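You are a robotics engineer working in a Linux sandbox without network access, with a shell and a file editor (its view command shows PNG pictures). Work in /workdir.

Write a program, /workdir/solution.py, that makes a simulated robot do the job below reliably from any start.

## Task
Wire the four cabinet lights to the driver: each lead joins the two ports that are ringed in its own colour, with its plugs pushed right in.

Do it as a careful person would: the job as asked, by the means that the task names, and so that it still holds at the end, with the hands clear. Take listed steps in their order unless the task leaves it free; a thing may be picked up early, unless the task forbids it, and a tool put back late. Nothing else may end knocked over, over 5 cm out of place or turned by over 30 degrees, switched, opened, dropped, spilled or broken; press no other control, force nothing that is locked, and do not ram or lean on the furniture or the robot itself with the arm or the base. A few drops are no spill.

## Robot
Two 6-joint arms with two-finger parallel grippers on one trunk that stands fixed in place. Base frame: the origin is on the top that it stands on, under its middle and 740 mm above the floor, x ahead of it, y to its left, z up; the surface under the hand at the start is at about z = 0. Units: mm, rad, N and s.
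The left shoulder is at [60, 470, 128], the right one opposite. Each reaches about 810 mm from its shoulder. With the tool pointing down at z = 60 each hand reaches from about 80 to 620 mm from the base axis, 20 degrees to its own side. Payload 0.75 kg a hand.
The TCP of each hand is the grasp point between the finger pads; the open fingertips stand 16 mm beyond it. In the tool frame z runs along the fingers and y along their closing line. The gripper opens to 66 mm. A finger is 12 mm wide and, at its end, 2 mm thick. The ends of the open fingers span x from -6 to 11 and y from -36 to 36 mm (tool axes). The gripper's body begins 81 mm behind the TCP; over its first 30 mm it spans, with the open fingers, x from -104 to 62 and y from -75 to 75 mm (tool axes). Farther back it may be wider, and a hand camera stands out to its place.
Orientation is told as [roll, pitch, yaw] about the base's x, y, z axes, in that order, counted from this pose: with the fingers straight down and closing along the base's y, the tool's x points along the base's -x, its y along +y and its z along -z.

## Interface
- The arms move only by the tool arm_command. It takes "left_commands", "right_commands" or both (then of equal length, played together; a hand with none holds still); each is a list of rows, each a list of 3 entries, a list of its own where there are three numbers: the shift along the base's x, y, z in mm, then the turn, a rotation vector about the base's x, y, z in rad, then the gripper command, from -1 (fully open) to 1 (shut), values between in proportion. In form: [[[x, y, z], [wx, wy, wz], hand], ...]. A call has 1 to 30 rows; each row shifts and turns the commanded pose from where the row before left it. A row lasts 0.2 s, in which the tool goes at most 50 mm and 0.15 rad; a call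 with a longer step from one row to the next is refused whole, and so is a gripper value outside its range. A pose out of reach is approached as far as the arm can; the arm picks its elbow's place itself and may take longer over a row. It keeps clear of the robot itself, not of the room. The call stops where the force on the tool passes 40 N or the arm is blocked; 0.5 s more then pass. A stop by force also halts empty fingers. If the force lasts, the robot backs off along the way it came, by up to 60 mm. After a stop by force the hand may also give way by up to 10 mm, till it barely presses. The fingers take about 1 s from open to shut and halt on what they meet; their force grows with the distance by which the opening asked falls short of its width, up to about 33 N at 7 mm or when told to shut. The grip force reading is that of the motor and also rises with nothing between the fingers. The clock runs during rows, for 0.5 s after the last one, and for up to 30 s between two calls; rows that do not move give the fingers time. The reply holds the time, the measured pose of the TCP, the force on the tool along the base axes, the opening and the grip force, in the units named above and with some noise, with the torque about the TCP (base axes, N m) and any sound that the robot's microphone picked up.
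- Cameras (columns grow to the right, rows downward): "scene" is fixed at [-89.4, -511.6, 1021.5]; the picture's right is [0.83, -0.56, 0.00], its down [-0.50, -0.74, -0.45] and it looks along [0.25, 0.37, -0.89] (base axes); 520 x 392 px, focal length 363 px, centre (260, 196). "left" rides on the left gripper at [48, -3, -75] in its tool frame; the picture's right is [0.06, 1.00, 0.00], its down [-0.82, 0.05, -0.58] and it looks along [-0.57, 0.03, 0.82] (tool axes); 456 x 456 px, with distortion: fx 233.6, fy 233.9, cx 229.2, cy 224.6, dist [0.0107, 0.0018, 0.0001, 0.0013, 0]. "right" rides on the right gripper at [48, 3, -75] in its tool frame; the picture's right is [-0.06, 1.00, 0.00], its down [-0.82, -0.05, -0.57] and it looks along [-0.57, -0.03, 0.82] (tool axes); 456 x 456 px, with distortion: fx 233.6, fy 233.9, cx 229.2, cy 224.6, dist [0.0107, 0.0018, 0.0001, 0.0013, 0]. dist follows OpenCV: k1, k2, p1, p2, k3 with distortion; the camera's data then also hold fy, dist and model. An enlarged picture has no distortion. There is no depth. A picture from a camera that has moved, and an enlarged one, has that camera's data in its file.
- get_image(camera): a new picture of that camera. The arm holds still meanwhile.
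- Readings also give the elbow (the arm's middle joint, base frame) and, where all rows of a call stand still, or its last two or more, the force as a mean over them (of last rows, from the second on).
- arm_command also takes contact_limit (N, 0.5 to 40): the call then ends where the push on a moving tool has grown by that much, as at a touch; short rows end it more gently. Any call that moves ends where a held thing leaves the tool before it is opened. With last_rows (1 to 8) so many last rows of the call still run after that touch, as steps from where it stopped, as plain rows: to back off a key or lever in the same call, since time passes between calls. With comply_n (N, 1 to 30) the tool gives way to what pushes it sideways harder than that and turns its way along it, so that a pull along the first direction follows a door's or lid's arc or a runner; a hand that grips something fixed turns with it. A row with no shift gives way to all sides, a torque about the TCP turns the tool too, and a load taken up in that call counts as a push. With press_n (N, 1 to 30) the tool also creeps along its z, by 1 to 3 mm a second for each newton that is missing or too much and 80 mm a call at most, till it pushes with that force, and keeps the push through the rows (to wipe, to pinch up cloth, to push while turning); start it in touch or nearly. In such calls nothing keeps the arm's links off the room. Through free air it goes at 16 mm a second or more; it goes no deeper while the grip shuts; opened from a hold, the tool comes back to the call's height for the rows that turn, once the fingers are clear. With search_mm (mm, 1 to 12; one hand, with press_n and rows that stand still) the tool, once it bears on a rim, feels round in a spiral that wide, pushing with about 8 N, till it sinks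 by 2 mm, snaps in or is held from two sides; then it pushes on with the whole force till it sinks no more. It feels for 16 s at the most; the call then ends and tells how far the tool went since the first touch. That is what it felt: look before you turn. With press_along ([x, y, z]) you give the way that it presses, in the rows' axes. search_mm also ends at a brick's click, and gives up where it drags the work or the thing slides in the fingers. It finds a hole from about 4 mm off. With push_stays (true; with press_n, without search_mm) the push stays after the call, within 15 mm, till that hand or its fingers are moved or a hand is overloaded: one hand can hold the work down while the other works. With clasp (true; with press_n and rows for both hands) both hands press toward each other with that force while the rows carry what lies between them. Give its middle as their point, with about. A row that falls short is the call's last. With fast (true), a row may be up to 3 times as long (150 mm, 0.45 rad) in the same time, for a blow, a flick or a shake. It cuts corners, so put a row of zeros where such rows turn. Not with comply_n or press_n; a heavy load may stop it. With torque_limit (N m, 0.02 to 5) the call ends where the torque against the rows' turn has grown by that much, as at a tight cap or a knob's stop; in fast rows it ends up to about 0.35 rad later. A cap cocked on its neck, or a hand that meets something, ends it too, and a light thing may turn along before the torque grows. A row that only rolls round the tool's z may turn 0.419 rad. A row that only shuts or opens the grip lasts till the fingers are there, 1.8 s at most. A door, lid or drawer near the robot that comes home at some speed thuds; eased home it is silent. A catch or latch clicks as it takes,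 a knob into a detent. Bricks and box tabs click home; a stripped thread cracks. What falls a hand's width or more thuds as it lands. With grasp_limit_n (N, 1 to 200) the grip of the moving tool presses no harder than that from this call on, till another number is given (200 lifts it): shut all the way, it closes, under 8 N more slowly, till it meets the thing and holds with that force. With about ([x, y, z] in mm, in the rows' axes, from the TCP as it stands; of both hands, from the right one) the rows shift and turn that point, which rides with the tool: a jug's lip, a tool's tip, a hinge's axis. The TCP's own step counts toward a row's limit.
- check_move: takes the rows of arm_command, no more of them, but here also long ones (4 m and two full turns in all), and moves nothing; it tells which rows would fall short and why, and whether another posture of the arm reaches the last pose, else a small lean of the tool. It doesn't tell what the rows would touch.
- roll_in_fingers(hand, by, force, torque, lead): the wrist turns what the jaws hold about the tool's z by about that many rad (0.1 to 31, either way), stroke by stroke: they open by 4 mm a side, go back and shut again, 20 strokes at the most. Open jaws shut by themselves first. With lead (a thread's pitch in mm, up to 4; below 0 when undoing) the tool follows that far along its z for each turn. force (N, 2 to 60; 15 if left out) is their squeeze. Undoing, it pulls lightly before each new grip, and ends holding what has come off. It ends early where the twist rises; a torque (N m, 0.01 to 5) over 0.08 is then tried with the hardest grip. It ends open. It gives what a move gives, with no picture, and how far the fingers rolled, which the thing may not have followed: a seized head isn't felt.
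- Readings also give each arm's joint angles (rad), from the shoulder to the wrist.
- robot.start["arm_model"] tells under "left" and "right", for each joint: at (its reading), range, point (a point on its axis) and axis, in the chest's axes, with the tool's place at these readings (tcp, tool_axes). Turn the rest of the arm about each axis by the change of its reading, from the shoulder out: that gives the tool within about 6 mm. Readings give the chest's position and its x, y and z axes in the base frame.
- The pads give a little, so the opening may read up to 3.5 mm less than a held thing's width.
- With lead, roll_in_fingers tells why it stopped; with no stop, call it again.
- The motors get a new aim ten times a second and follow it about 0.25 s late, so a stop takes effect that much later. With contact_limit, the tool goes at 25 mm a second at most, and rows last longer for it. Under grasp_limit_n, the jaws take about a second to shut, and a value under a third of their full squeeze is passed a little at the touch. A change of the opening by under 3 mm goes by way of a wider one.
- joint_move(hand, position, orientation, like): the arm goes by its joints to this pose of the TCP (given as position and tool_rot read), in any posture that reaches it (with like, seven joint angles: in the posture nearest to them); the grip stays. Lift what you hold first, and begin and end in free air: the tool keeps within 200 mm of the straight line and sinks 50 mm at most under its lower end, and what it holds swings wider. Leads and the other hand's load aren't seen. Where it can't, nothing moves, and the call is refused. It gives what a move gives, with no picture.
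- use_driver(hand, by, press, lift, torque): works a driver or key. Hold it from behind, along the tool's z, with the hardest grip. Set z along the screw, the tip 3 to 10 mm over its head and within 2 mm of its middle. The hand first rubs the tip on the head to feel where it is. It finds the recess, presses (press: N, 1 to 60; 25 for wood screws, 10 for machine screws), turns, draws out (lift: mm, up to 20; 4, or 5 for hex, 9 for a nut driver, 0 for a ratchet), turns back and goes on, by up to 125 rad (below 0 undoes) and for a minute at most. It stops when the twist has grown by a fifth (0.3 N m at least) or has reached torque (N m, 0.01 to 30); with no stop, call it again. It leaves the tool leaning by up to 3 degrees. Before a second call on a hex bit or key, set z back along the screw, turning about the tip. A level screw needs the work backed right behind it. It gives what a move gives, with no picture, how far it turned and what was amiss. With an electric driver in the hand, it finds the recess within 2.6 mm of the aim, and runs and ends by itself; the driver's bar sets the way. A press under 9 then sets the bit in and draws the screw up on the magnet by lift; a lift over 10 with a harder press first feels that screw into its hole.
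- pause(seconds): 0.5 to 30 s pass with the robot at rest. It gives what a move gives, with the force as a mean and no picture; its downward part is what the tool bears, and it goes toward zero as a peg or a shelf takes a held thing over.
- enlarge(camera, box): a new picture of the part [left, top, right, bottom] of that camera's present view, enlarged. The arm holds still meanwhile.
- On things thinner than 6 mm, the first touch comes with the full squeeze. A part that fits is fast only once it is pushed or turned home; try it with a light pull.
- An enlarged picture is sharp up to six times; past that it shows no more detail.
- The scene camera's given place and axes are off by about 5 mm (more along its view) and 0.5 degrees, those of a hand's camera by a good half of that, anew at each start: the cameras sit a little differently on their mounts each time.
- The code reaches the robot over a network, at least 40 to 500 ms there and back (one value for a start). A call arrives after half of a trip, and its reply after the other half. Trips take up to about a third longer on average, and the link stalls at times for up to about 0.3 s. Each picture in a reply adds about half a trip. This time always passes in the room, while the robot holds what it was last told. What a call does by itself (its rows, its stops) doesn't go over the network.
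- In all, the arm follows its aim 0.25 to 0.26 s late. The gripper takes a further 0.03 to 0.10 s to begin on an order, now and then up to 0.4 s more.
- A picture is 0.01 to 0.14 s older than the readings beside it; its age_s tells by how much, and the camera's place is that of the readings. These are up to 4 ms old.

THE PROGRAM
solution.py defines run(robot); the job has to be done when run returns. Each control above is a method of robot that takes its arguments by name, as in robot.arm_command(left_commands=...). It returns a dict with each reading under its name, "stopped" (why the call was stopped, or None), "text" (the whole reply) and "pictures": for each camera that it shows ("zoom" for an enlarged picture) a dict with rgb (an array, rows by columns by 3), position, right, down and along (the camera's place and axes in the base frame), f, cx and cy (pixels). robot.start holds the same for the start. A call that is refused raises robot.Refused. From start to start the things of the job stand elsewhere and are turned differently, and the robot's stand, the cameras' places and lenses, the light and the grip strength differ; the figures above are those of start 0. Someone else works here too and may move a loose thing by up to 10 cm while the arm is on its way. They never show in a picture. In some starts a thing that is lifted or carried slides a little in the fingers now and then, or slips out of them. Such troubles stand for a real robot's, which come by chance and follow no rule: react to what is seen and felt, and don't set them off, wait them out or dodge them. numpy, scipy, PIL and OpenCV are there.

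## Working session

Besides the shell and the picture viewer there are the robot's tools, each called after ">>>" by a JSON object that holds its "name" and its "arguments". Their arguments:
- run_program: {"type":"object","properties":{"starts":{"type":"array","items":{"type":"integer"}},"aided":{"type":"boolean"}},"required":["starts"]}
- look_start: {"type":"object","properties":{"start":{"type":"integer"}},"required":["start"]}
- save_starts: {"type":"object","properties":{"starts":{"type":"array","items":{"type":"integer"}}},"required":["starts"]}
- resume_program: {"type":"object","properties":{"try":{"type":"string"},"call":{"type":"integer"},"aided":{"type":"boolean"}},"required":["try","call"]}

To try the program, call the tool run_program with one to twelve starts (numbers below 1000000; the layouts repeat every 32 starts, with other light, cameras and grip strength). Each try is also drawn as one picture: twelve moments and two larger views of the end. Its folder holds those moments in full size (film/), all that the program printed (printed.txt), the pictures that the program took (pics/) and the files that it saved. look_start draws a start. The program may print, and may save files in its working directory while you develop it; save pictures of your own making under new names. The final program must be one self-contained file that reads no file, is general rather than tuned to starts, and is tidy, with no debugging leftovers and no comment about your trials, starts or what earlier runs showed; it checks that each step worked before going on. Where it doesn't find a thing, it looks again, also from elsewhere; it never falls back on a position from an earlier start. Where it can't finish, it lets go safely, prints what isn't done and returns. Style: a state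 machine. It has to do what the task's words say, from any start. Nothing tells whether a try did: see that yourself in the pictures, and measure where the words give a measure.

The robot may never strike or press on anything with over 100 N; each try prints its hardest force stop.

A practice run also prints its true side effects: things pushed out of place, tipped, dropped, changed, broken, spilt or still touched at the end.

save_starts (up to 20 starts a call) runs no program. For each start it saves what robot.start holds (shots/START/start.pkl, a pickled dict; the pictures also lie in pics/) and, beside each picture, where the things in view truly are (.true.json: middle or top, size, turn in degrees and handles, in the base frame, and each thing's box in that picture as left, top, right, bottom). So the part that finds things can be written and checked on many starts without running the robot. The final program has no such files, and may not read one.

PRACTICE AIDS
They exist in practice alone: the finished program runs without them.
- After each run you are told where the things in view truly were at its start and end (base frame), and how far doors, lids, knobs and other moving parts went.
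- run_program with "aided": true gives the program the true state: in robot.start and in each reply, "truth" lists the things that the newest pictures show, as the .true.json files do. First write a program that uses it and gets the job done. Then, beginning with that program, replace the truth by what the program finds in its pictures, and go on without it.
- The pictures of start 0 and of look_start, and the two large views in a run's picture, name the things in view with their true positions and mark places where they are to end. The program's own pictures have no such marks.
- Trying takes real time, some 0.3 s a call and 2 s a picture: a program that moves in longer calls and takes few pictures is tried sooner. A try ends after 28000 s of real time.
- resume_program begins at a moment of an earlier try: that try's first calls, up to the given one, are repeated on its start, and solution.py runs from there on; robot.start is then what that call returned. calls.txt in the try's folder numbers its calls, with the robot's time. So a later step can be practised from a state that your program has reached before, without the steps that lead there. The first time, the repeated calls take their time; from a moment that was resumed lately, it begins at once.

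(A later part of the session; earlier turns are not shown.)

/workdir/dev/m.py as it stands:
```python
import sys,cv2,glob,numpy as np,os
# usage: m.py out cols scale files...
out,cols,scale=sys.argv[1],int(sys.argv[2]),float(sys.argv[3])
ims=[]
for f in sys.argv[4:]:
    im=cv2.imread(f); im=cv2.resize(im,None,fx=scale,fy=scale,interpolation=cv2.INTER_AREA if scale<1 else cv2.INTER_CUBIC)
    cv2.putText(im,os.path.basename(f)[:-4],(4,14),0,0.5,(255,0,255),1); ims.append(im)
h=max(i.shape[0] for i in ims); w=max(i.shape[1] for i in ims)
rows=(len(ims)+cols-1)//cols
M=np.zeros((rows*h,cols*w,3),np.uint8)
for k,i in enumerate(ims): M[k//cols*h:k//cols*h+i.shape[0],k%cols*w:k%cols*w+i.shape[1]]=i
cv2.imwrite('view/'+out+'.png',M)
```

```bash
cd /workdir; cat src/p3_room.py src/p9_dev.py; sed -n 1,260p src/p4_job.py
```

```text
# ---------------------------------------------------------------- room and routes

WALL_X, ARM_BASE_RADIUS, POLE_RADIUS, FOREARM_RADIUS = 695.0, 97.0, 40.0, 28.0
# What stands on the panel, as boxes in its frame: middle (along, across), half sizes, height.
PANEL_BOXES = np.array([[0, 0, 200, 100, 10], [0, -59.5, 118, 27.5, 42]]
                       + [[u, 23, 16, 16, 33.5] for u in PORTS[4:, 0]]
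                       + [[u, 67, 26, 26, 24] for u in PORTS[4:, 0]], float)
STANDING_HEIGHT = 50.0     # a seated plug with the stiff end of its cable
ARCH_HEIGHT, ARCH_LEAN = 195.0, 70.0     # how high a wired lead stands, and how far it may lean out
LEAD_SPAN = 255.0          # how far apart the tails of a lead's plugs may be taken


def hand_points(gap):
    """Points on the hand's outline in the tool frame: the fingers, and the rest."""
    fingers = [[x, sign * (gap / 2 + y), 15 - 96 * t]
               for t in (0, 0.12, 0.25, 0.4, 0.55, 0.75, 1) for sign in (-1, 1)
               for x in (-4 - 12 * t, 8.5 + 8 * t) for y in (0, 2 + 32 * t)]
    rail = itertools.product((-24, 24), np.linspace(-75, 75, 7), (-81, -111))
    camera = itertools.product((38, 62), (-15, 0, 15), (-68, -95))
    bracket = [[x, y, z] for x, z in ((-102, -96), (-100, -125), (-75, -90), (-50, -95)) for y in (-21, 0, 21)]
    wrist = [point + [0, 0, z] for z in (-140, -190) for point in circle(45, 8)]
    return np.array(fingers), np.array(list(rail) + list(camera) + bracket + wrist, float)


class Room:
    """What the hands have to keep clear of."""

    def __init__(self):
        self.panel = None
        self.seated = set()

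    @staticmethod
    def plug_boxes(ports):
        return np.array([[u, v, 7, 7, z + STANDING_HEIGHT] for u, v, z in PORTS[ports]]).reshape(-1, 5)

    def from_panel(self, points, boxes=None):
        """Each point's distance from the panel and all that stands on it."""
        if self.panel is None:
            return points[:, 2] - 90.0
        boxes = np.vstack([PANEL_BOXES, self.plug_boxes(sorted(self.seated))]) if boxes is None else boxes
        local = (points - self.panel.origin) @ rot_z(bearing(self.panel.axes[:, 0]))
        beyond = np.concatenate([np.abs(local[:, None, :2] - boxes[:, :2]) - boxes[:, 2:4],
                                 (local[:, None, 2] - boxes[:, 4])[..., None]], -1)
        return (np.linalg.norm(np.maximum(beyond, 0), axis=-1) + np.minimum(beyond.max(-1), 0)).min(1)

    def room_below(self, pose, points):
        """How far these points of the hand keep from the bench and the panel with the tool at `pose`."""
        points = pose[0] + points @ pose[1].T
        return min(self.from_panel(points).min(), points[:, 2].min())

    def room_aside(self, arm, pose, points):
        """How far they and the forearm keep from the wall, the arm's own base and the robot's pole."""
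        points = (pose[0] + points @ pose[1].T)[:, :2]
        elbow, axes = arm.forearm(arm.inverse(pose))
        forearm = (elbow + np.linspace(0, FOREARM, 10)[:, None] * axes[:, 2])[:, :2]
        return min(WALL_X - points[:, 0].max(),
                   np.linalg.norm(points - arm.shoulder[:2], axis=1).min() - ARM_BASE_RADIUS,
                   np.linalg.norm(points, axis=1).min() - POLE_RADIUS,
                   np.linalg.norm(forearm, axis=1).min() - POLE_RADIUS - FOREARM_RADIUS)

    def clearance(self, arm, pose, points):
        return min(self.room_below(pose, points), self.room_aside(arm, pose, points))

    def in_arches(self, pose, points):
        """How deep these points of the hand reach into the space where the wired leads stand."""
        depth = 0.0
        for colour in HUES if self.panel else ():
            ends = [self.panel.port(i)[:2] for i in self.seated if self.panel.colours[i] == colour]
            if len(ends) == 2:
                places = pose[0] + points @ pose[1].T
                span, offset = ends[1] - ends[0], places[:, :2] - ends[0]
                aside = np.linalg.norm(offset - np.clip(offset @ span / (span @ span), 0, 1)[:, None] * span, axis=1)
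                depth = max(depth, np.minimum(ARCH_LEAN - aside, ARCH_HEIGHT - places[:, 2]).max())
        return depth

    def routes(self, arm, goal, levels, anchor=None):
        """The ways up to one of the `levels`, across, and down to `goal`, the best first.
        With `anchor`, the hand holds a lead whose other end is seated there."""
        if arm.ease(goal) < 0.05:
            return []
        points, options = np.vstack(hand_points(FULL_GAP * (1 - arm.grip) / 2)), []
        tether = np.inf if anchor is None else max(LEAD_SPAN, self.span(arm.pose, anchor) + 10)
        for detour, level in itertools.product((0, 1), levels):
            if detour and options:
                break
            lift, drop = [arm.eased((np.r_[pos[:2], max(pos[2], level)], axes)) for pos, axes in (arm.pose, goal)]
            below = min(self.room_below(pose, points) for pose in (lift, drop))
            aside = min(self.room_aside(arm, pose, points) for pose in (lift, drop))
            stations = [lift] + [arm.eased((pos + [70, 50 * arm.way, 0], axes)) for pos, axes in (lift, drop)
                                 if detour and self.room_aside(arm, (pos, axes), points) < 70] + [drop]
            across = [pose for a, b in zip(stations, stations[1:]) for pose in arm.sweep(a, b)]
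            if all(self.room_below(pose, points) > np.clip(below - 3, 10, 25)
                   and self.room_aside(arm, pose, points) > min(aside - 3, 25)
                   and self.span(pose, anchor) < tether for pose in [lift] + across):
                path = arm.straight(arm.pose, lift, 25) + across + arm.straight(drop, goal, 18)
                options.append((max(self.in_arches(pose, points) for pose in across) + 0.02 * level, path))
        return [path for _, path in sorted(options, key=lambda option: option[0])]

    @staticmethod
    def span(pose, anchor):
        return 0.0 if anchor is None else norm(pose[0] - anchor - UP * STANDING_HEIGHT)


def grasp_pose(plug, angle):
    """The tool pose that takes a loose plug just behind its face, at `angle` to the tool's x."""
    azimuth = bearing(plug.axis * np.cos(angle))
    slope = np.arctan2(-plug.axis[2], plug.axis @ heading(azimuth))
    axes = leaning(azimuth, slope - angle)
    down = np.cross(axes[:, 1], -plug.axis) * np.sign(np.cos(angle))
    corner, heel = axes @ FINGER_CORNER, axes @ FINGER_HEEL
    front = max(corner @ plug.axis, heel @ plug.axis)
    pos = plug.at(-5.5 - front) + down * (8.5 - max(corner @ down, heel @ down))
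    too_low = plug.bottom - 1.0 - (pos[2] + min(corner[2], heel[2]))
    return pos - down * max(too_low, 0) / max(-down[2], 0.5), axes


def plugging_pose(held, port, azimuth, height, tilt=0.0):
    """The tool pose that puts the held plug's tip `height` over a port, along its axis
    or, by `tilt`, with the camera raised."""
    axes = leaning(azimuth, np.pi / 2 - held.slant)
    axes = shortest_turn(axes @ held.axis, -port.normal) @ axes @ rot_y(tilt)
    return port.centre + port.normal * height - axes @ held.tip, axes


def drawn_back(pose, by):
    return pose[0] - by * pose[1][:, 2], pose[1]


# ======== development tracing only
import pickle, time, functools, sys, traceback
np.set_printoptions(precision=1, suppress=True, linewidth=200)
CLOCK = [0.0, 0]
Plug.__repr__ = lambda p: 'Plug(%s brg %.0f dip %.0f q%.2f)' % (p.face, np.degrees(bearing(p.axis)), np.degrees(p.dip), p.quality)
def held_str(h): return 'held %s ang %.1f ahead %.1f q%.2f' % (h.face, np.degrees(np.arctan2(h.axis[2], h.axis[0])), (h.face - FINGER_CORNER) @ h.axis, h.quality)

def _wrap(owner, name, after=None, before=None):
    f = getattr(owner, name) if not isinstance(owner, dict) else owner[name]
    @functools.wraps(f)
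    def g(*a, **k):
        if before: before(*a, **k)
        r = f(*a, **k)
        if after: after(r, *a, **k)
        return r
    if isinstance(owner, dict): owner[name] = g
    else: setattr(owner, name, g)

def _cmd(r, arm, rows, **o):
    CLOCK[0] = r['clock']
    extra = [l for l in r['text'].split('\n') if not l.startswith(('left_', 'right_', 'clock', 'chest')) and 'joints allow' not in l and 'stops so far' not in l]
    if VERBOSE or extra or o:
        print('      %s t%.0f n%d' % (arm.side[0], r['clock'], len(rows)), arm.pos, 'F', np.array(r[arm.side + '_force']), 'gap', arm.gap, 'q5 %.2f' % arm.joints[4], [e[:110] for e in extra] or '')
VERBOSE = False
_wrap(Arm, 'command', _cmd)
def _take(r, arm, pic): CLOCK[1] += 1
_wrap(Arm, 'take', _take)
for _n in 'start scout survey choose find approach grasp lay_down carry align insert push release recover finish regrip revisit sweep_out inspect'.split():
    if hasattr(Wiring, _n):
        _wrap(Wiring, _n, before=lambda w, _n=_n: print('== %s t%.0f pic%d %s %s %s' % (_n, CLOCK[0], CLOCK[1], w.arm.side, w.colour, w.index)))
_wrap(Wiring, 'spot_plugs', lambda r, w, v, c: print('   spot', c, r))
_wrap(globals(), 'socket_shows', lambda r, *a: r and print('    socket shows'))
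_wrap(Wiring, 'see_again', lambda r, w, p, *a: print('   again', r, 'tool', w.arm.pos))
_wrap(Wiring, 'measure_grip', lambda r, w: print('   grip', held_str(w.held), r))
_wrap(Arm, 'learn_mount', lambda r, a, v: print('   mount', a.mount_errors[-1:], len(a.mount_errors)))
def _off(w):
    d = w.arm.in_base(w.held).tip - w.port.centre; h = d @ w.port.normal; l = (d - h * w.port.normal) @ rot_z(w.azimuth)
    return 'off along %.1f across %.1f h %.1f' % (l[0], l[1], h)
_wrap(Wiring, 'sight_port', lambda r, w, *a: print('    port', w.port.centre, 'q%.2f' % w.port.quality, _off(w), 'az %.0f' % np.degrees(w.azimuth), held_str(w.held)))
_wrap(Wiring, 'release', before=lambda w: print('    SEATED', w.colour, _off(w)))
_wrap(Wiring, 'grasp', before=lambda w: print('    angle %.0f' % np.degrees(w.angle)))
_wrap(globals(), 'find_panel', lambda r, *a: print('   panel', r and (r.origin, round(np.degrees(bearing(r.axes[:, 0]))), ''.join((c or '?')[0] for c in r.colours))))
_wrap(globals(), 'height_in_port', lambda r, *a: print('    height_in_port', r if r is None else round(r, 1)))

MOST_SETBACKS = 6

def _spy(w, *a):
    other = w.arms[1 - w.arms.index(w.arm)]
    if w.room.panel is None: return
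    if not getattr(other, 'spying', False):
        keep, held, w.arm, w.held = w.arm, w.held, other, None
        other.spying = w.go((np.array([w.room.panel.origin[0], 260.0 * other.way, 260.0]), leaning(other.way * np.pi / 2, rad(15))), (260,))
        w.arm, w.held = keep, held
    w.arm.spying = False
    v = other.zoom(w.room.panel.place([0, 0, 70]) + [0, 110 * w.arm.way, 0], 250); print('   spy pic%d' % CLOCK[1])
SPY = False
if SPY:
    for _n in ('find', 'grasp', 'align', 'release'): _wrap(Wiring, _n, before=_spy)



# ---------------------------------------------------------------- the job

# A plug is held at a slant to the tool's x, so that the hand stands beside it at the port.
SLANTS = rad([40, 35, 30, 24])    # from the best down
LEAST_SLANT = rad(17)
SPARE_SLANTS = rad([12, 0, 180])  # for tight places; the plug is then laid down and taken anew
USUAL_GRIP = Plug([11.5, 0.0, 19.5], rot_y(-SLANTS[0])[:, 0])
PICK_GAP = 27.0
LEAD_REACH = 215.0                # how far from its seated end a lead's other plug may be laid
PLUGGING_FORCE = 14.0
HOME_HEIGHT = 2.0                 # a plug whose face stands higher over its ring isn't right in
RETREAT = 45.0                    # how far the fingers draw back from a plug that they have let go
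MOST_SETBACKS = 30
DEEP_FIRST = True


class Wiring:
    """A state machine: each state is a method that does one step, checks it and gives the next."""

    def __init__(self, robot):
        self.robot = robot
        self.sounds = []
        self.arms = [Arm(robot, side, self.sounds) for side in ("left", "right")]
        self.room = Room()
        self.colours = [None] * len(PORTS)
        self.last_seen, self.worker = {}, {}
        self.heights = {}     # for each port, how high its plug was last seen to stand
        self.setbacks = self.misses = self.sweeps = 0
        self.colour = self.index = self.port = self.azimuth = self.angle = self.held = self.overview = None
        self.plugs, self.tried_azimuths = [], []

    def run(self):
        state = self.start
        while state:
            try:
                state = state()
            except (Trouble, self.robot.Refused) as trouble:
                print("Setback:", trouble)
                self.setbacks += 1
                self.misses += 1
                state = self.recover if self.setbacks <= MOST_SETBACKS else self.finish

    # helpers: moving

    def go(self, goal, levels=(0, 150, 185, 220), then=()):
        """Move to a pose if there is a way to it, and on from there through the poses of `then`."""
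        for path in self.room.routes(self.arm, goal, levels, self.anchor() if self.held else None):
            if self.arm.can_follow(path, then):
                self.arm.follow(path)
                return True
        return False

    def park(self):
        arm = self.arm
        if not any(self.go((np.array([x, y * arm.way, 230.0]), FINGERS_DOWN), (0, 150, 230, 300))
                   for x, y in ((330, 400), (400, 330))):
            raise Trouble("the %s arm has no way to its rest" % arm.side)

    def rise(self, by):
        """Lift the hand, also where it has been pressing on something."""
        arm, goal = self.arm, self.arm.pos[2] + by
        for _ in range(4):
            if arm.pos[2] < goal - 5:
                arm.shift(UP * (goal - arm.pos[2]))

    def touch_force(self):
        return float(np.clip(self.arm.upward_force, 2.0, 8.0)) + 5.0

    def lowest(self, touch):
        """How low the hand may be sent without pressing harder than `touch`."""
        return self.arm.pos[2] + (self.arm.upward_force - touch) / STIFFNESS

    def lower_to_touch(self, most):
        arm, (pos, axes), touch = self.arm, self.arm.pose, self.touch_force()
        for _ in range(int(most / 3)):
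            if arm.upward_force < touch:
                arm.nudge((np.r_[pos[:2], arm.pos[2] - 3.0], axes), 3.0)

    # helpers: looking

    def look_at(self, points, distance, attempt=0, slope=0.0):
        """A picture of these points from above, or by `slope` from the side. Each attempt
        takes it from another direction."""
        arm, middle = self.arm, points.mean(0)
        now, options = arm.inverse(arm.pose), []
        hand = np.vstack(hand_points(FULL_GAP))
        for azimuth, lean, sight, side in itertools.product(rad(np.arange(0, 360, 20)), rad([0, -18, -36]) + slope,
                                                            rad([4, 28]), rad([-15, 0, 15])):
            axes = leaning(azimuth, lean)
            ray = axes @ unit([-np.sin(sight), np.sin(side), np.cos(sight)])
            pose = (middle - ray * distance - axes @ arm.mount[0], axes)
            if arm.ease(pose) > 0.2 and pose[0][2] > 150:
                cost = (12 * (1 - arm.would_see(pose, points).mean()) + 3 * abs(angle_between(ray, -UP) - slope)
                        + 0.1 * self.room.in_arches(pose, hand) + 0.3 * norm(arm.inverse(pose) - now)
                        + 1.5 * np.cos(azimuth - 2.1 * attempt) * (attempt > 0))
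                options.append((cost, pose))
        for _, pose in sorted(options, key=lambda option: option[0])[:80]:
            if self.room.clearance(arm, pose, hand) > 25 and self.go(pose):
                return arm.look()
        raise Trouble("the %s arm has no place to look from" % arm.side)

    def ports_of(self, colour):
        return [i for i, c in enumerate(self.colours) if c == colour]

    def anchor(self):
        """Where the present lead's seated end is, if it has one."""
        seated = [i for i in self.ports_of(self.colour) if i in self.room.seated]
        return self.room.panel.port(seated[0]) if seated else None

    def spot_plugs(self, view, colour):
        """The loose plugs of a colour in a wide picture, each checked in an enlarged one."""
        panel = self.room.panel
        fixed = [] if panel is None else [panel.port(i) + UP * height for i in self.ports_of(colour)
                                          for height in ((0, 15, 30) if i in self.room.seated else (0,))]

        def may_be(plug):
            sight = plug.middle - view.pos
            return all(angle_between(sight, point - view.pos) * norm(sight) > 15 for point in fixed)

        plugs, zoomed = [], []
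        for guess in filter(may_be, plug_candidates(view, colour, 9.0, 10)):
            if len(zoomed) < 4 and all(norm(guess.middle - place) > 48 for place in zoomed):
                zoomed.append(guess.middle)
                for plug in loose_plugs(self.arm.zoom(guess.middle, 75), colour, (9.0, 40.0), may_be):
                    if plug.quality > 0.72 and all(norm(plug.middle - other.middle) > 11 for other in plugs):
                        plugs.append(plug)
            if len(plugs) + len(self.room.seated & set(self.ports_of(colour))) >= 2:
                break
        return plugs

    def see_again(self, plug, half_widths=(42, 70)):
        for half_width in half_widths:
            view = self.arm.zoom(plug.middle, half_width)
            found = loose_plugs(view, self.colour, (plug.middle[2],),
                                lambda p: norm(p.middle - plug.middle) < 0.8 * half_width)
            if found:
                return min(found, key=lambda p: norm(p.middle - plug.middle) + 20 * angle_between(p.axis, plug.axis))
        raise Trouble("the %s plug isn't where it was" % self.colour)

    def examine(self, index, near, radius):
        """Take a close picture of a port that should have its plug, and note what it shows."""
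        colour = self.colours[index]
        view = self.arm.zoom(near.centre + UP * 16, 30 + radius)
        port = find_port(view, colour, near.centre, near.normal, radius)
        if port and socket_shows(view, port):
            self.room.seated.discard(index)
        elif port and angle_between(view.pos - port.centre, port.normal) > rad(22):
            height = height_in_port(view, colour, port)
            if height is not None:
                self.heights[index] = height
        return port

    def proud(self):
        """The ports whose plugs stand too high."""
        return {i for i in self.room.seated if self.heights.get(i, 0.0) > HOME_HEIGHT}

    # helpers: gripping

    def grasp_room(self, pose):
        """By how much a grasp has more room than it needs."""
        body = hand_points(PICK_GAP)[1]
        from_panel = self.room.from_panel(pose[0] + body @ pose[1].T).min()
        return min(self.room.clearance(self.arm, pose, body) - 12, from_panel - 20, 200 * self.arm.ease(pose) - 25)

    def check_grip(self):
        if not self.arm.holds_plug:
            raise Trouble("the %s plug isn't between the fingers" % self.colour)

    def measure_grip(self):
        """See how the plug lies in the fingers, and tell whether it can be plugged in like that."""
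        arm = self.arm
        self.check_grip()
        self.held = arm.held_plug(arm.zoom(arm.in_base(self.held).at(-12), 32), self.colour, self.held)
        return self.grip_will_do()

    def grip_will_do(self):
        ahead = (self.held.face - FINGER_CORNER) @ self.held.axis
        return self.held.quality > 0.5 and 1.5 < ahead < 14 and LEAST_SLANT < self.held.slant < rad(70)

    def put_down(self):
        """Lay the held plug on the bench where there is room for a good grip, and let go of it."""
        arm, anchor, options = self.arm, self.anchor(), []
        now = arm.in_base(self.held)
        self.angle = SLANTS[0] if anchor is None else SLANTS[2]
        for x, y, way in itertools.product(range(80, 561, 30), range(-150, 521, 30), rad(np.arange(0, 360, 20))):
            plug = Plug([x, y * arm.way, BODY_RADIUS], heading(way))
            cost = norm((plug.middle - now.middle)[:2])
            if anchor is None:
                options.append((cost + 70 * angle_between(plug.axis, now.axis) + 2 * max(260 - y, 0), plug))
            elif norm(plug.tail - anchor) < LEAD_REACH:
                outward = angle_between(plug.axis, (plug.tail - anchor) * [1, 1, 0])
                options.append((cost + 100 * abs(outward - rad(25)), plug))
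        for _, plug in sorted(options, key=lambda option: option[0]):
            if (self.room.from_panel(np.array([plug.tip, plug.tail])).min() < 25
                    or self.grasp_room(grasp_pose(plug, self.angle)) < 8):
                continue
            axes = grasp_pose(plug, self.held.slant)[1]
            pos = plug.face - axes @ self.held.face
            if self.grasp_room((pos, axes)) > 0 and self.go((pos + UP * 45, axes), (0, 100, 140, 180, 220)):
                break
        else:
            raise Trouble("there is no room to lay the %s plug down" % self.colour)
        arm.nudge((pos + UP * 20, axes))
        self.lower_to_touch(39)
        plug, self.held = arm.in_base(self.held), None
        self.last_seen[self.colour] = plug.middle
        arm.set_gap(PICK_GAP)
        return plug

    # helpers: plugging in

    def azimuths(self, held):
        """The sides from which the hand can work at the present port, the best first: with room
        for it, outside the leads' arches, and unlike those that have failed."""
        arm, room, options = self.arm, self.room, []
        fingers, body = hand_points(2 * BODY_RADIUS)
        hand = np.vstack([fingers, body])
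        others = sorted(room.seated - {self.index})
        anchors = [room.panel.port(i) for i in others if self.colours[i] == self.colour]
        wanted = bearing(self.port.centre - anchors[0]) if anchors else arm.way * np.pi / 2
        for azimuth in arm.way * rad(np.arange(-20, 220, 10)):
            pos, axes = home = plugging_pose(held, self.port, azimuth, -PIN_LENGTH)
            over, back = self.over_port(held, azimuth), drawn_back(home, RETREAT)
            ease = min(arm.ease(pose) for pose in (home, over, back))
            free = min(room.clearance(arm, pose, body) for pose in (home, back))
            if ease < 0.1 or free < 5:
                continue
            aside = room.from_panel(pos + hand @ axes.T, room.plug_boxes(others)).min() if others else 35
            cost = (15 * abs(wrap(azimuth - wanted)) - 1.5 * min(aside, 22) - min(free, 20) - 50 * min(ease, 0.3)
                    + 0.15 * room.in_arches(home, body)
                    + sum(20 * max(1 - abs(wrap(azimuth - tried)) / rad(25), 0) for tried in self.tried_azimuths))
            options.append((cost, azimuth))
        return [azimuth for _, azimuth in sorted(options)]

    def over_port(self, held, azimuth):
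        """Where a carried plug arrives: over its port, with the camera raised for a good view of it."""
        return plugging_pose(held, self.port, azimuth, 38, max(rad(50) - held.slant, 0.0))

    def note_port(self, port):
        self.room.panel.origin += port.centre - self.room.panel.port(self.index)
        self.port = port

    def sight_port(self, radius, half_width):
        """Measure the held plug and its port in one picture."""
        arm = self.arm
        self.check_grip()
        view = arm.zoom((arm.in_base(self.held).tail + 1.2 * self.port.centre - UP * 8) / 2.2, half_width)
        held = arm.held_plug(view, self.colour, self.held, 0.004)
        if held.quality > 0.6:
            self.held = held
        port = find_port(view, self.colour, self.port.centre, self.port.normal, radius)
        if port:
            self.note_port(port)
        return port is not None

    def tip_offset(self):
        """The pin's tip from the port's middle: towards the hand's side, across that, and up."""
```

```bash
cd /workdir; sed -n 260,600p src/p4_job.py
```

```text
        """The pin's tip from the port's middle: towards the hand's side, across that, and up."""
        offset = self.arm.in_base(self.held).tip - self.port.centre
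        return offset @ shortest_turn(UP, self.port.normal) @ rot_z(self.azimuth)

    def aim(self, along, height, step):
        pos, axes = plugging_pose(self.held, self.port, self.azimuth, height)
        self.arm.nudge((pos + along * heading(self.azimuth), axes), step)

    def steer(self, along, height, within):
        for _ in range(4):
            self.aim(along, height, 8.0)
            miss = self.tip_offset() - [along, 0, height]
            if (norm(miss[:2]) < within and abs(miss[2]) < 2.0) or self.arm.upward_force > 18:
                break

    # states

    def start(self):
        for self.arm in self.arms:
            self.arm.set_gap(FULL_GAP, 1)
            self.park()
        return self.scout

    def scout(self):
        """Each hand looks over its own side of the bench; the leads that it sees are its work."""
        for self.arm in self.arms:
            area = np.array([[x, y * self.arm.way, 0.0] for x in (220, 340, 460, 580) for y in (290, 410, 530)])
            view = self.look_at(area, 320)
            self.arm.learn_mount(view)
            for colour in HUES:
                if colour not in self.worker:
                    plugs = [plug for plug in self.spot_plugs(view, colour) if plug.middle[1] * self.arm.way > 0]
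                    if plugs:
                        self.worker[colour] = self.arm
                        self.last_seen[colour] = np.mean([plug.middle for plug in plugs], 0)
            self.park()
        return self.survey

    def survey(self):
        """Find the panel and its ports' colours, and see that the seated plugs are still there."""
        if not self.held:
            self.arm.set_gap(FULL_GAP, 1)
        panel = self.room.panel or Panel(np.array([320.0, 0.0, 0.0]), rot_z(-np.pi / 2), self.colours)
        for attempt in range(6):
            self.overview = self.look_at(panel.place(PORTS), 310, attempt)
            seen = find_panel(self.overview, self.colours)
            if seen:
                panel = self.room.panel = seen
                self.colours = seen.colours
                for i in sorted(self.room.seated):
                    if may_be_empty(self.overview, self.colours[i], panel.port(i)):
                        self.examine(i, Port(panel.port(i), panel.axes[:, 2], 0.0), 6)
                if all(self.colours):
                    return self.carry if self.held else self.choose
        raise Trouble("the panel's ports can't be made out")

    def choose(self):
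        """Finish the lead that is begun; else take the one that reaches farthest in. Its inner
        port comes first, so that the hand never has to reach in past a standing plug."""
        jobs, panel = [], self.room.panel
        for colour in HUES:
            ports = self.ports_of(colour)
            arm = self.worker.setdefault(colour, self.arms[int(panel.place(PORTS[ports]).mean(0)[1] < panel.origin[1])])
            depth = {i: -PORTS[i, 0] * np.sign(panel.axes[1, 0]) * arm.way for i in ports if i not in self.room.seated}
            if depth:
                jobs.append((len(depth), arm is not self.arm, max(depth.values()) * (-1 if DEEP_FIRST else 1), max(depth, key=depth.get), arm))
        if not jobs:
            return self.inspect
        *_, index, arm = min(jobs, key=lambda job: job[:4])
        if index != self.index:
            self.index, self.colour, self.tried_azimuths, self.misses, self.sweeps = index, self.colours[index], [], 0, 0
        if self.misses >= 5:
            self.worker[self.colour] = arm = self.arms[1 - self.arms.index(arm)]
            self.misses = 0
        if arm is self.arm:
            return self.find
        self.park()
        self.arm = arm
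        return self.survey

    def find(self):
        """Look for the lead's loose plugs: where they should be, and then all about."""
        arm, anchor = self.arm, self.anchor()
        first = self.last_seen.get(self.colour, np.array([380.0, 400.0 * arm.way, 0.0]))
        if anchor is None:
            places = [first, first] + [np.array([x, y * arm.way, 0.0]) for y in (280, 460, 80, -120) for x in (290, 460)]
        else:
            places = [anchor + reach * heading(bearing(first - anchor) - arm.way * rad(aside))
                      for reach in (160, 110) for aside in (15, 75, -50, 135, 200)]
        for attempt, place in enumerate(places, self.misses):
            view = self.look_at(place * [1, 1, 0] + np.vstack([circle(50, 4), circle(110, 8)]), 300, attempt)
            arm.learn_mount(view)
            self.plugs = self.spot_plugs(view, self.colour)
            if self.plugs:
                self.last_seen[self.colour] = self.plugs[0].middle
                return self.approach
        raise Trouble("no loose %s plug is to be seen" % self.colour)

    def approach(self):
        """Bring the open fingers over the plug that is easiest to take."""
        arm, options = self.arm, []
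        for plug in self.plugs:
            for rank, angle in enumerate(np.r_[SLANTS, SPARE_SLANTS]):
                room = self.grasp_room(grasp_pose(plug, angle))
                on_arch = self.anchor() is not None and rad(27) < angle - plug.dip < np.pi / 2
                if room > 0 and not on_arch:
                    options.append((rank - plug.quality - min(room, 10) / 20, angle, plug))
        for _, angle, plug in sorted(options, key=lambda option: option[0]):
            pos, axes = grasp_pose(plug, angle)
            if self.go((pos + UP * 75, axes), then=[(pos, axes)]):
                plug = self.see_again(plug, (70, 120))
                arm.set_gap(PICK_GAP, 1)
                pos, axes = grasp_pose(plug, angle)
                arm.nudge((pos + UP * 24, axes))
                self.plugs, self.angle = [plug], angle
                return self.grasp
        self.misses += 2
        raise Trouble("no grip on the %s plug is within reach" % self.colour)

    def grasp(self):
        """Go down round the plug, shut the fingers and lift it."""
        arm, plug, touch = self.arm, self.plugs[0], self.touch_force()
        for attempt in range(6):
            self.plugs = [plug] = [self.see_again(plug)]
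            goal, axes = grasp_pose(plug, self.angle)
            pos = np.r_[goal[:2], max(goal[2], self.lowest(touch)) if attempt else goal[2] + 3.5]
            off = pos - arm.pos
            if attempt and norm(off[:2]) < 1.6 and abs(off[2]) < 1.3:
                break
            arm.nudge((pos, axes), 6.0)
        if arm.pos[2] - goal[2] > 6.0:
            return self.sweep_out
        taken = arm.in_tool(plug)
        self.held = Plug(taken.face * [1, 0, 1], taken.axis * [1, 0, 1])
        arm.set_gap(0.0, 6)
        self.check_grip()
        self.rise(55)
        self.check_grip()
        return self.carry if self.angle < np.pi / 2 and self.measure_grip() else self.lay_down

    def sweep_out(self):
        """A finger has come down on something beside the plug: slide it off that, and with
        it sweep the plug into the open."""
        arm, plug = self.arm, self.plugs[0]
        self.sweeps += 1
        if self.sweeps % 4 == 0:
            raise Trouble("the fingers can't get down round the %s plug" % self.colour)
        (start, axes), goal = arm.pose, grasp_pose(plug, self.angle)[0]
        across = unit(axes[:, 1] * [1, 1, 0])
        left, right = self.room.from_panel(plug.middle + np.outer([25, -25], across))
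        way = across * np.sign(left - right + 1e-3) * (-1 if self.sweeps % 4 == 3 else 1)
        for step in range(1, 8):
            arm.nudge((np.r_[(start + 4 * step * way)[:2], max(goal[2] + 1.5, self.lowest(5.0))], axes), 4.0)
        arm.shift(-6 * way)
        self.rise(20)
        self.plugs = [Plug(plug.face + 18 * way, plug.axis)]
        return self.grasp

    def lay_down(self):
        """Put the plug down in the open to take it anew."""
        arm, reversed_grip = self.arm, abs(self.held.slant) > np.pi / 2
        plug = self.put_down()
        if reversed_grip:
            self.rise(70)
            return self.survey
        self.plugs = [plug]
        pos, axes = grasp_pose(plug, self.angle)
        arm.nudge((pos + UP * 10, axes))
        return self.grasp

    def carry(self):
        """Bring the plug over its port, with the hand on the side that has most room. A lead's
        first plug comes in low from the arm's side, so that the other one trails on the free bench."""
        arm, panel = self.arm, self.room.panel
        self.port = Port(panel.port(self.index), UP, 0.0)
        for self.azimuth in self.azimuths(self.held):
            pos, axes = self.over_port(self.held, self.azimuth)
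            home = plugging_pose(self.held, self.port, self.azimuth, -PIN_LENGTH)
            if self.anchor() is None and norm((pos - arm.pos)[:2]) > 200:
                outward = panel.axes[:, 0] * np.sign(panel.axes[1, 0]) * arm.way
                back = panel.axes[:, 1] * (0.35 if PORTS[self.index, 1] > 0 else 0.8)
                self.go((pos + 170 * unit((outward - back) * [1, 1, 0]) + UP * 20, axes), (100, 130, 160))
            if self.go((pos, axes), (100, 130, 160, 190, 220), [home, drawn_back(home, RETREAT)]):
                self.tried_azimuths.append(self.azimuth)
                return self.align if self.measure_grip() else self.lay_down
        raise Trouble("the %s port is out of reach" % self.colour)

    def align(self):
        """Steer the pin over the hole by what the camera sees. A push makes the tip
        creep away from the hand, so it is set a little to the hand's side."""
        if not self.sight_port(45, 90):
            raise Trouble("the %s port can't be made out" % self.colour)
        for _ in range(3):
            self.steer(0.5, 20, 2.0)
            if not (self.sight_port(12, 46) or self.sight_port(36, 85)):
                raise Trouble("the %s port can't be made out" % self.colour)
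            if norm(self.tip_offset() - [0.5, 0, 20]) < 10:
                break
        for _ in range(3):
            if not self.grip_will_do():
                self.rise(50)
                return self.lay_down
            self.steer(0.5, 3.5, 0.8)
            self.sight_port(6, 36)
            if norm(self.tip_offset()[:2] - [0.5, 0]) < 1.3:
                break
        if self.tip_offset()[2] > 7 or norm(self.tip_offset()[:2]) > 5:
            raise Trouble("something keeps the hand from the %s port" % self.colour)
        return self.insert

    def insert(self):
        """Set the pin down and draw it lightly to the hole's middle till it drops in."""
        for along in (0.5, -0.3, -1.0, -1.5):
            self.aim(along, -3.5, 3.0)
            self.sight_port(6, 36)
            if self.tip_offset()[2] < -2.5:
                break
        return self.push

    def push(self):
        """Push the plug home till it snaps."""
        arm, snaps = self.arm, self.sounds.count("snap")
        arm.press(-self.port.normal, PLUGGING_FORCE, search_mm=4)
        if self.sounds.count("snap") == snaps:
            self.sight_port(8, 40)
            if self.tip_offset()[2] < -4:
                self.aim(-1.0, self.tip_offset()[2], 3.0)
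                arm.press(-self.port.normal, 1.6 * PLUGGING_FORCE)
        if self.sounds.count("snap") > snaps or self.tip_offset()[2] < -6:
            return self.release
        raise Trouble("the %s plug didn't find its hole" % self.colour)

    def release(self):
        """Let go, draw the fingers back from the plug and its cable, and see that it stands right in."""
        arm = self.arm
        arm.set_gap(PICK_GAP - 3)
        self.held = None
        self.room.seated.add(self.index)
        self.heights.pop(self.index, None)
        arm.shift(UP * 6)
        arm.nudge(drawn_back(arm.pose, RETREAT))
        self.port = self.examine(self.index, self.port, 10) or self.port
        if self.index in self.proud():
            return self.regrip
        arm.shift(UP * 70 - 20 * arm.axes[:, 2] * (self.room.room_aside(arm, arm.pose, hand_points(0)[1]) > 40), 25.0)
        return self.survey

    def inspect(self):
        """Look at each plug from the side. A pop means that one has been pulled, so all are then in doubt."""
        if "pop" in self.sounds:
            self.sounds.clear()
            self.heights.clear()
        for attempt in range(5):
            doubtful = sorted(self.room.seated - set(self.heights))
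            if doubtful:
                view = self.look_at(self.room.panel.place(PORTS), 330, attempt, rad(35))
                panel = self.room.panel = find_panel(view, self.colours) or self.room.panel
                for i in doubtful:
                    self.examine(i, Port(panel.port(i), panel.axes[:, 2], 0.0), 14)
        if len(self.room.seated) < len(PORTS):
            return self.survey
        return self.revisit if self.proud() else self.finish

    def revisit(self):
        """Bring the open fingers to a plug that stands too high in its port."""
        self.index = min(self.proud())
        self.colour = self.colours[self.index]
        if self.arm is not self.worker[self.colour]:
            self.park()
            self.arm = self.worker[self.colour]
            return self.survey
        self.port = Port(self.room.panel.port(self.index), UP, 0.0)
        for self.azimuth in self.azimuths(USUAL_GRIP):
            home = plugging_pose(USUAL_GRIP, self.port, self.azimuth, -PIN_LENGTH)
            self.arm.set_gap(PICK_GAP, 1)
            if self.go(drawn_back((home[0] + UP * 30, home[1]), RETREAT), (160, 190, 220), [home]):
                self.tried_azimuths.append(self.azimuth)
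                return self.regrip
        raise Trouble("the %s port is out of reach" % self.colour)

    def regrip(self):
        """Take hold of a plug that stands too high in its port, to push it again."""
        arm = self.arm
        for back, radius in ((RETREAT, 30), (22, 12), (0, 6), (0, 6)):
            self.port = self.examine(self.index, self.port, radius) or self.port
            if back == RETREAT and self.index not in self.proud():
                return self.recover
            arm.nudge(drawn_back(plugging_pose(USUAL_GRIP, self.port, self.azimuth, 4 - PIN_LENGTH), back))
        self.held = USUAL_GRIP
        arm.set_gap(0.0, 6)
        self.check_grip()
        arm.press(-self.port.normal, 1.6 * PLUGGING_FORCE)
        self.setbacks += 1
        return self.release if self.setbacks <= MOST_SETBACKS else self.finish

    def recover(self):
        """Get clear after a setback, and take up the work from what is there now."""
        arm = self.arm
        if self.held and arm.holds_plug and self.index not in self.room.seated:
            self.rise(max(105 - arm.pos[2], 0))
            if self.misses % 3 == 0 or not self.measure_grip():
                return self.lay_down
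            return self.carry if self.misses % 3 == 1 else self.survey
        if self.held:
            self.last_seen[self.colour], self.held = arm.pos * [1, 1, 0], None
        if arm.gap < PICK_GAP - 7:
            arm.set_gap(PICK_GAP - 3)
        self.rise(max(130 - arm.pos[2], 0))
        return self.survey

    def finish(self):
        """Let go of whatever is held, take the hands away and tell what isn't done."""
        steps = [self.put_down] if self.held and self.arm.holds_plug and self.index not in self.room.seated else []
        steps += [lambda: self.arm.set_gap(PICK_GAP), lambda: self.rise(max(130 - self.arm.pos[2], 0))]
        for self.arm in sorted(self.arms, key=lambda arm: arm is not self.arm):
            for step in steps + [self.park]:
                try:
                    step()
                except (Trouble, self.robot.Refused) as trouble:
                    print("While clearing the hands:", trouble)
            steps, self.held = [], None
        missing = ["%s at the %s" % (self.colours[i] or "a plug", "driver" if PORTS[i, 1] < 0 else "light")
                   for i in range(len(PORTS)) if i not in self.room.seated - self.proud()]
        print("Not plugged in: " + ", ".join(missing) if missing else "All four lights are wired.")


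def run(robot):
    Wiring(robot).run()
```

```bash
cd /workdir; cat dev/sum.sh dev/log.sh dev/brief.sh dev/pics.sh; ls runs | tail -12; ls runs/020_start5 | head; wc -l runs/020_start*/calls.txt; sed -n 1,12p runs/020_start5/calls.txt | cut -c1-200; ls runs/020_start5/pics | wc -l; nproc; python3 dev/stat2.py 018 019 020 | head -70
```

```text
#!/bin/bash
# sum.sh runprefix : one block a start with the notable events
cd /workdir; for R in runs/$1*; do
echo "## $R: $(grep -c SEATED $R/printed.txt) seated, $(grep -c '== lay_down' $R/printed.txt) lay, $(grep -c "heard: pop" $R/printed.txt) pop, $(grep -c "heard: thud" $R/printed.txt) thud; $(grep -E 'All four|Not plugged' $R/printed.txt)"
awk '/^== /{last=$0} /^Setback|^Not at rest|Traceback|Error/{print "   " NR ": " last " | " $0}' $R/printed.txt | cut -c1-150 | head -${N:-7}; done
#!/bin/bash
# log.sh run [from] [to]
cd /workdir; R=$(ls -d runs/$1* | tail -1)
grep -v -E "^      [lr] t.*\['stops so far[^,]*, the hardest at [0-9]+ N'\] *$" $R/printed.txt | grep -v "^   mount" | sed -n "${2:-1},${3:-9999}p" | cut -c1-${W:-190}
#!/bin/bash
# brief.sh run from to : compact log
cd /workdir; R=$(ls -d runs/$1* | tail -1)
sed -n "${2:-1},${3:-9999}p" $R/printed.txt | grep -v "^   mount" | sed -E "s/'stopped in row [0-9]+ \((left|right) hand\): it sank.*//; s/the (left|right) tool went since the first touch/went/; s/Plug\(//g; s/ held \[[^]]*\]//; s/ +/ /g; s/\[ /[/g; s/\.[0-9]([] ])/\1/g; s/\.([] ])/\1/g" | cut -c1-${W:-130}
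#!/bin/bash
# pics.sh rundir cols scale picnumbers... (numbers as in the trace, 1-based after the start pictures)
cd /workdir; R=$(ls -d runs/$1* | tail -1); c=$2; s=$3; shift 3
L=($(ls $R/pics/*.png | tail -n +4)); F=""
for k in "$@"; do F="$F ${L[$((k-1))]}"; done
python3 dev/m.py a $c $s $F
019_start0
019_start1
019_start2
019_start3
019_start4
019_start5
020_start0
020_start1
020_start2
020_start3
020_start4
020_start5
calls.txt
film
film.png
pics
printed.txt
solution.py
  529 runs/020_start0/calls.txt
  826 runs/020_start1/calls.txt
  551 runs/020_start2/calls.txt
  614 runs/020_start3/calls.txt
  600 runs/020_start4/calls.txt
  481 runs/020_start5/calls.txt
 3601 total
1 0.8 s arm_command
2 0.8 s check_move
3 3.2 s arm_command
4 4.0 s arm_command
5 4.1 s check_move
6 7.2 s arm_command
7 7.4 s check_move
8 8.9 s arm_command
9 9.0 s get_image
10 9.1 s enlarge
11 10.1 s enlarge
12 11.5 s enlarge
342
2
018/0 p5 az 100 -> out  240 fwd  -37 dist 199 brg  135 dip  15 angle 35
018/0 p1 az 170 -> out  229 fwd  -63 dist 205 brg   93 dip   0 angle 30
018/0 p6 az 270 -> out  223 fwd  215 dist 258 brg   43 dip   0 angle 24
018/2 p5 az  70 -> out  248 fwd   28 dist 198 brg  102 dip  -5 angle 12
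018/7 p5 az  90 -> out  274 fwd  -15 dist 227 brg  106 dip  -1 angle 24
018/7 p1 az 190 -> out  239 fwd  -25 dist 215 brg   75 dip   0 angle 30
018/7 p6 az 270 -> out  273 fwd  126 dist 246 brg   79 dip  -1 angle 24
018/7 p2 az 180 -> out  220 fwd  -85 dist 198 brg  135 dip  15 angle 40
019/0 p5 az  90 -> out  254 fwd  -50 dist 217 brg  130 dip  13 angle 30
019/0 p1 az 160 -> out  224 fwd  -77 dist 201 brg  128 dip  24 angle 40
019/0 p6 az  90 -> out  220 fwd  108 dist 190 brg   86 dip   1 angle 24
019/0 p2 az 200 -> out   14 fwd  138 dist 192 brg   16 dip   5 angle 24
019/1 p5 az  90 -> out  288 fwd   31 dist 238 brg   97 dip  -4 angle 30
019/2 p5 az  70 -> out  268 fwd   26 dist 218 brg   98 dip  17 angle 40
019/2 p1 az 190 -> out  115 fwd  113 dist 186 brg   73 dip  18 angle 24
019/3 p5 az  60 -> out  287 fwd  -43 dist 246 brg   96 dip   1 angle 24
019/3 p1 az 160 -> out  229 fwd  -21 dist 206 brg   90 dip  -4 angle 30
019/3 p6 az  90 -> out  255 fwd   94 dist 217 brg    0 dip   1 angle 24
019/4 p5 az  90 -> out  240 fwd  -24 dist 196 brg  132 dip  12 angle 35
019/4 p1 az 160 -> out  229 fwd  -59 dist 204 brg  100 dip   2 angle 24
019/5 p5 az  90 -> out  298 fwd  -14 dist 251 brg  115 dip   2 angle 24
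019/5 p1 az 160 -> out   85 fwd  140 dist 200 brg  -22 dip  -3 angle 40
019/5 p6 az  70 -> out  272 fwd   52 dist 224 brg   94 dip  17 angle 40
020/0 p1 az  90 -> out  267 fwd   -5 dist 246 brg   93 dip  14 angle 30
020/0 p5 az  10 -> out  232 fwd  -60 dist 200 brg   98 dip  -3 angle 12
020/0 p2 az  80 -> out  199 fwd  -69 dist 175 brg  111 dip   9 angle 40
020/0 p6 az  50 -> out  242 fwd  171 dist 243 brg   73 dip   5 angle 12
020/1 p1 az  70 -> out  227 fwd   12 dist 211 brg   94 dip  30 angle 24
020/1 p5 az  40 -> out  226 fwd    6 dist 177 brg   89 dip  31 angle 40
020/1 p2 az  80 -> out  106 fwd -109 dist 101 brg  115 dip  28 angle 0
020/1 p6 az 140 -> out  234 fwd   33 dist 184 brg   76 dip  13 angle 0
020/2 p1 az  90 -> out  173 fwd  120 dist 226 brg   63 dip  15 angle 35
020/2 p5 az  40 -> out  231 fwd   -7 dist 183 brg   83 dip   4 angle 0
020/2 p2 az  90 -> out  222 fwd -105 dist 205 brg  131 dip  10 angle 40
020/2 p6 az 100 -> out  343 fwd   54 dist 295 brg   85 dip   4 angle 30
020/3 p1 az  90 -> out  259 fwd   48 dist 254 brg   63 dip  12 angle 24
020/3 p5 az  20 -> out  227 fwd  -34 dist 186 brg   78 dip  10 angle 12
020/3 p2 az  90 -> out  201 fwd  -85 dist 179 brg  122 dip   2 angle 24
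020/3 p6 az  10 -> out   17 fwd  116 dist  99 brg    6 dip  15 angle 12
020/4 p1 az  80 -> out  280 fwd  -31 dist 256 brg  105 dip   2 angle 12
020/4 p5 az  20 -> out  222 fwd  -26 dist 179 brg   83 dip   7 angle 0
020/4 p2 az  80 -> out  114 fwd -114 dist 109 brg  122 dip  39 angle 12
020/4 p6 az  10 -> out  229 fwd   49 dist 181 brg   91 dip  -1 angle 30
020/5 p1 az  90 -> out  250 fwd  -33 dist 226 brg  102 dip  -5 angle 24
020/5 p5 az  20 -> out  231 fwd  -25 dist 188 brg   93 dip  -2 angle 30
020/5 p2 az  80 -> out  250 fwd   14 dist 234 brg   70 dip  -3 angle 24
020/5 p6 az  30 -> out  227 fwd  -15 dist 181 brg   82 dip  38 angle 35
```

```bash
cd /workdir; grep -n "== push" runs/020_start2/printed.txt; awk '/== push t40[0-9]/{f=1} f{print; n++} n>22{exit}' runs/020_start2/printed.txt | cut -c1-260; grep -n -E " 40[3-9]\.[0-9] s| 41[0-9]\.[0-9] s" runs/020_start2/calls.txt | head -30
```

```text
38:== push t78 pic26 left red 1
78:== push t154 pic50 left red 4
106:== push t225 pic65 left yellow 5
148:== push t327 pic91 left yellow 0
177:== push t397 pic106 right blue 2
250:== push t546 pic149 right blue 7
282:== push t635 pic168 right green 6
312:== push t700 pic185 right green 3
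305:305 406.9 s arm_command
306:306 407.1 s enlarge
307:307 410.5 s arm_command
308:308 412.4 s arm_command
309:309 414.2 s arm_command
310:310 415.2 s arm_command
311:311 416.7 s arm_command
312:312 416.9 s enlarge
313:313 417.7 s enlarge
314:314 419.7 s arm_command
315:315 419.9 s enlarge
```

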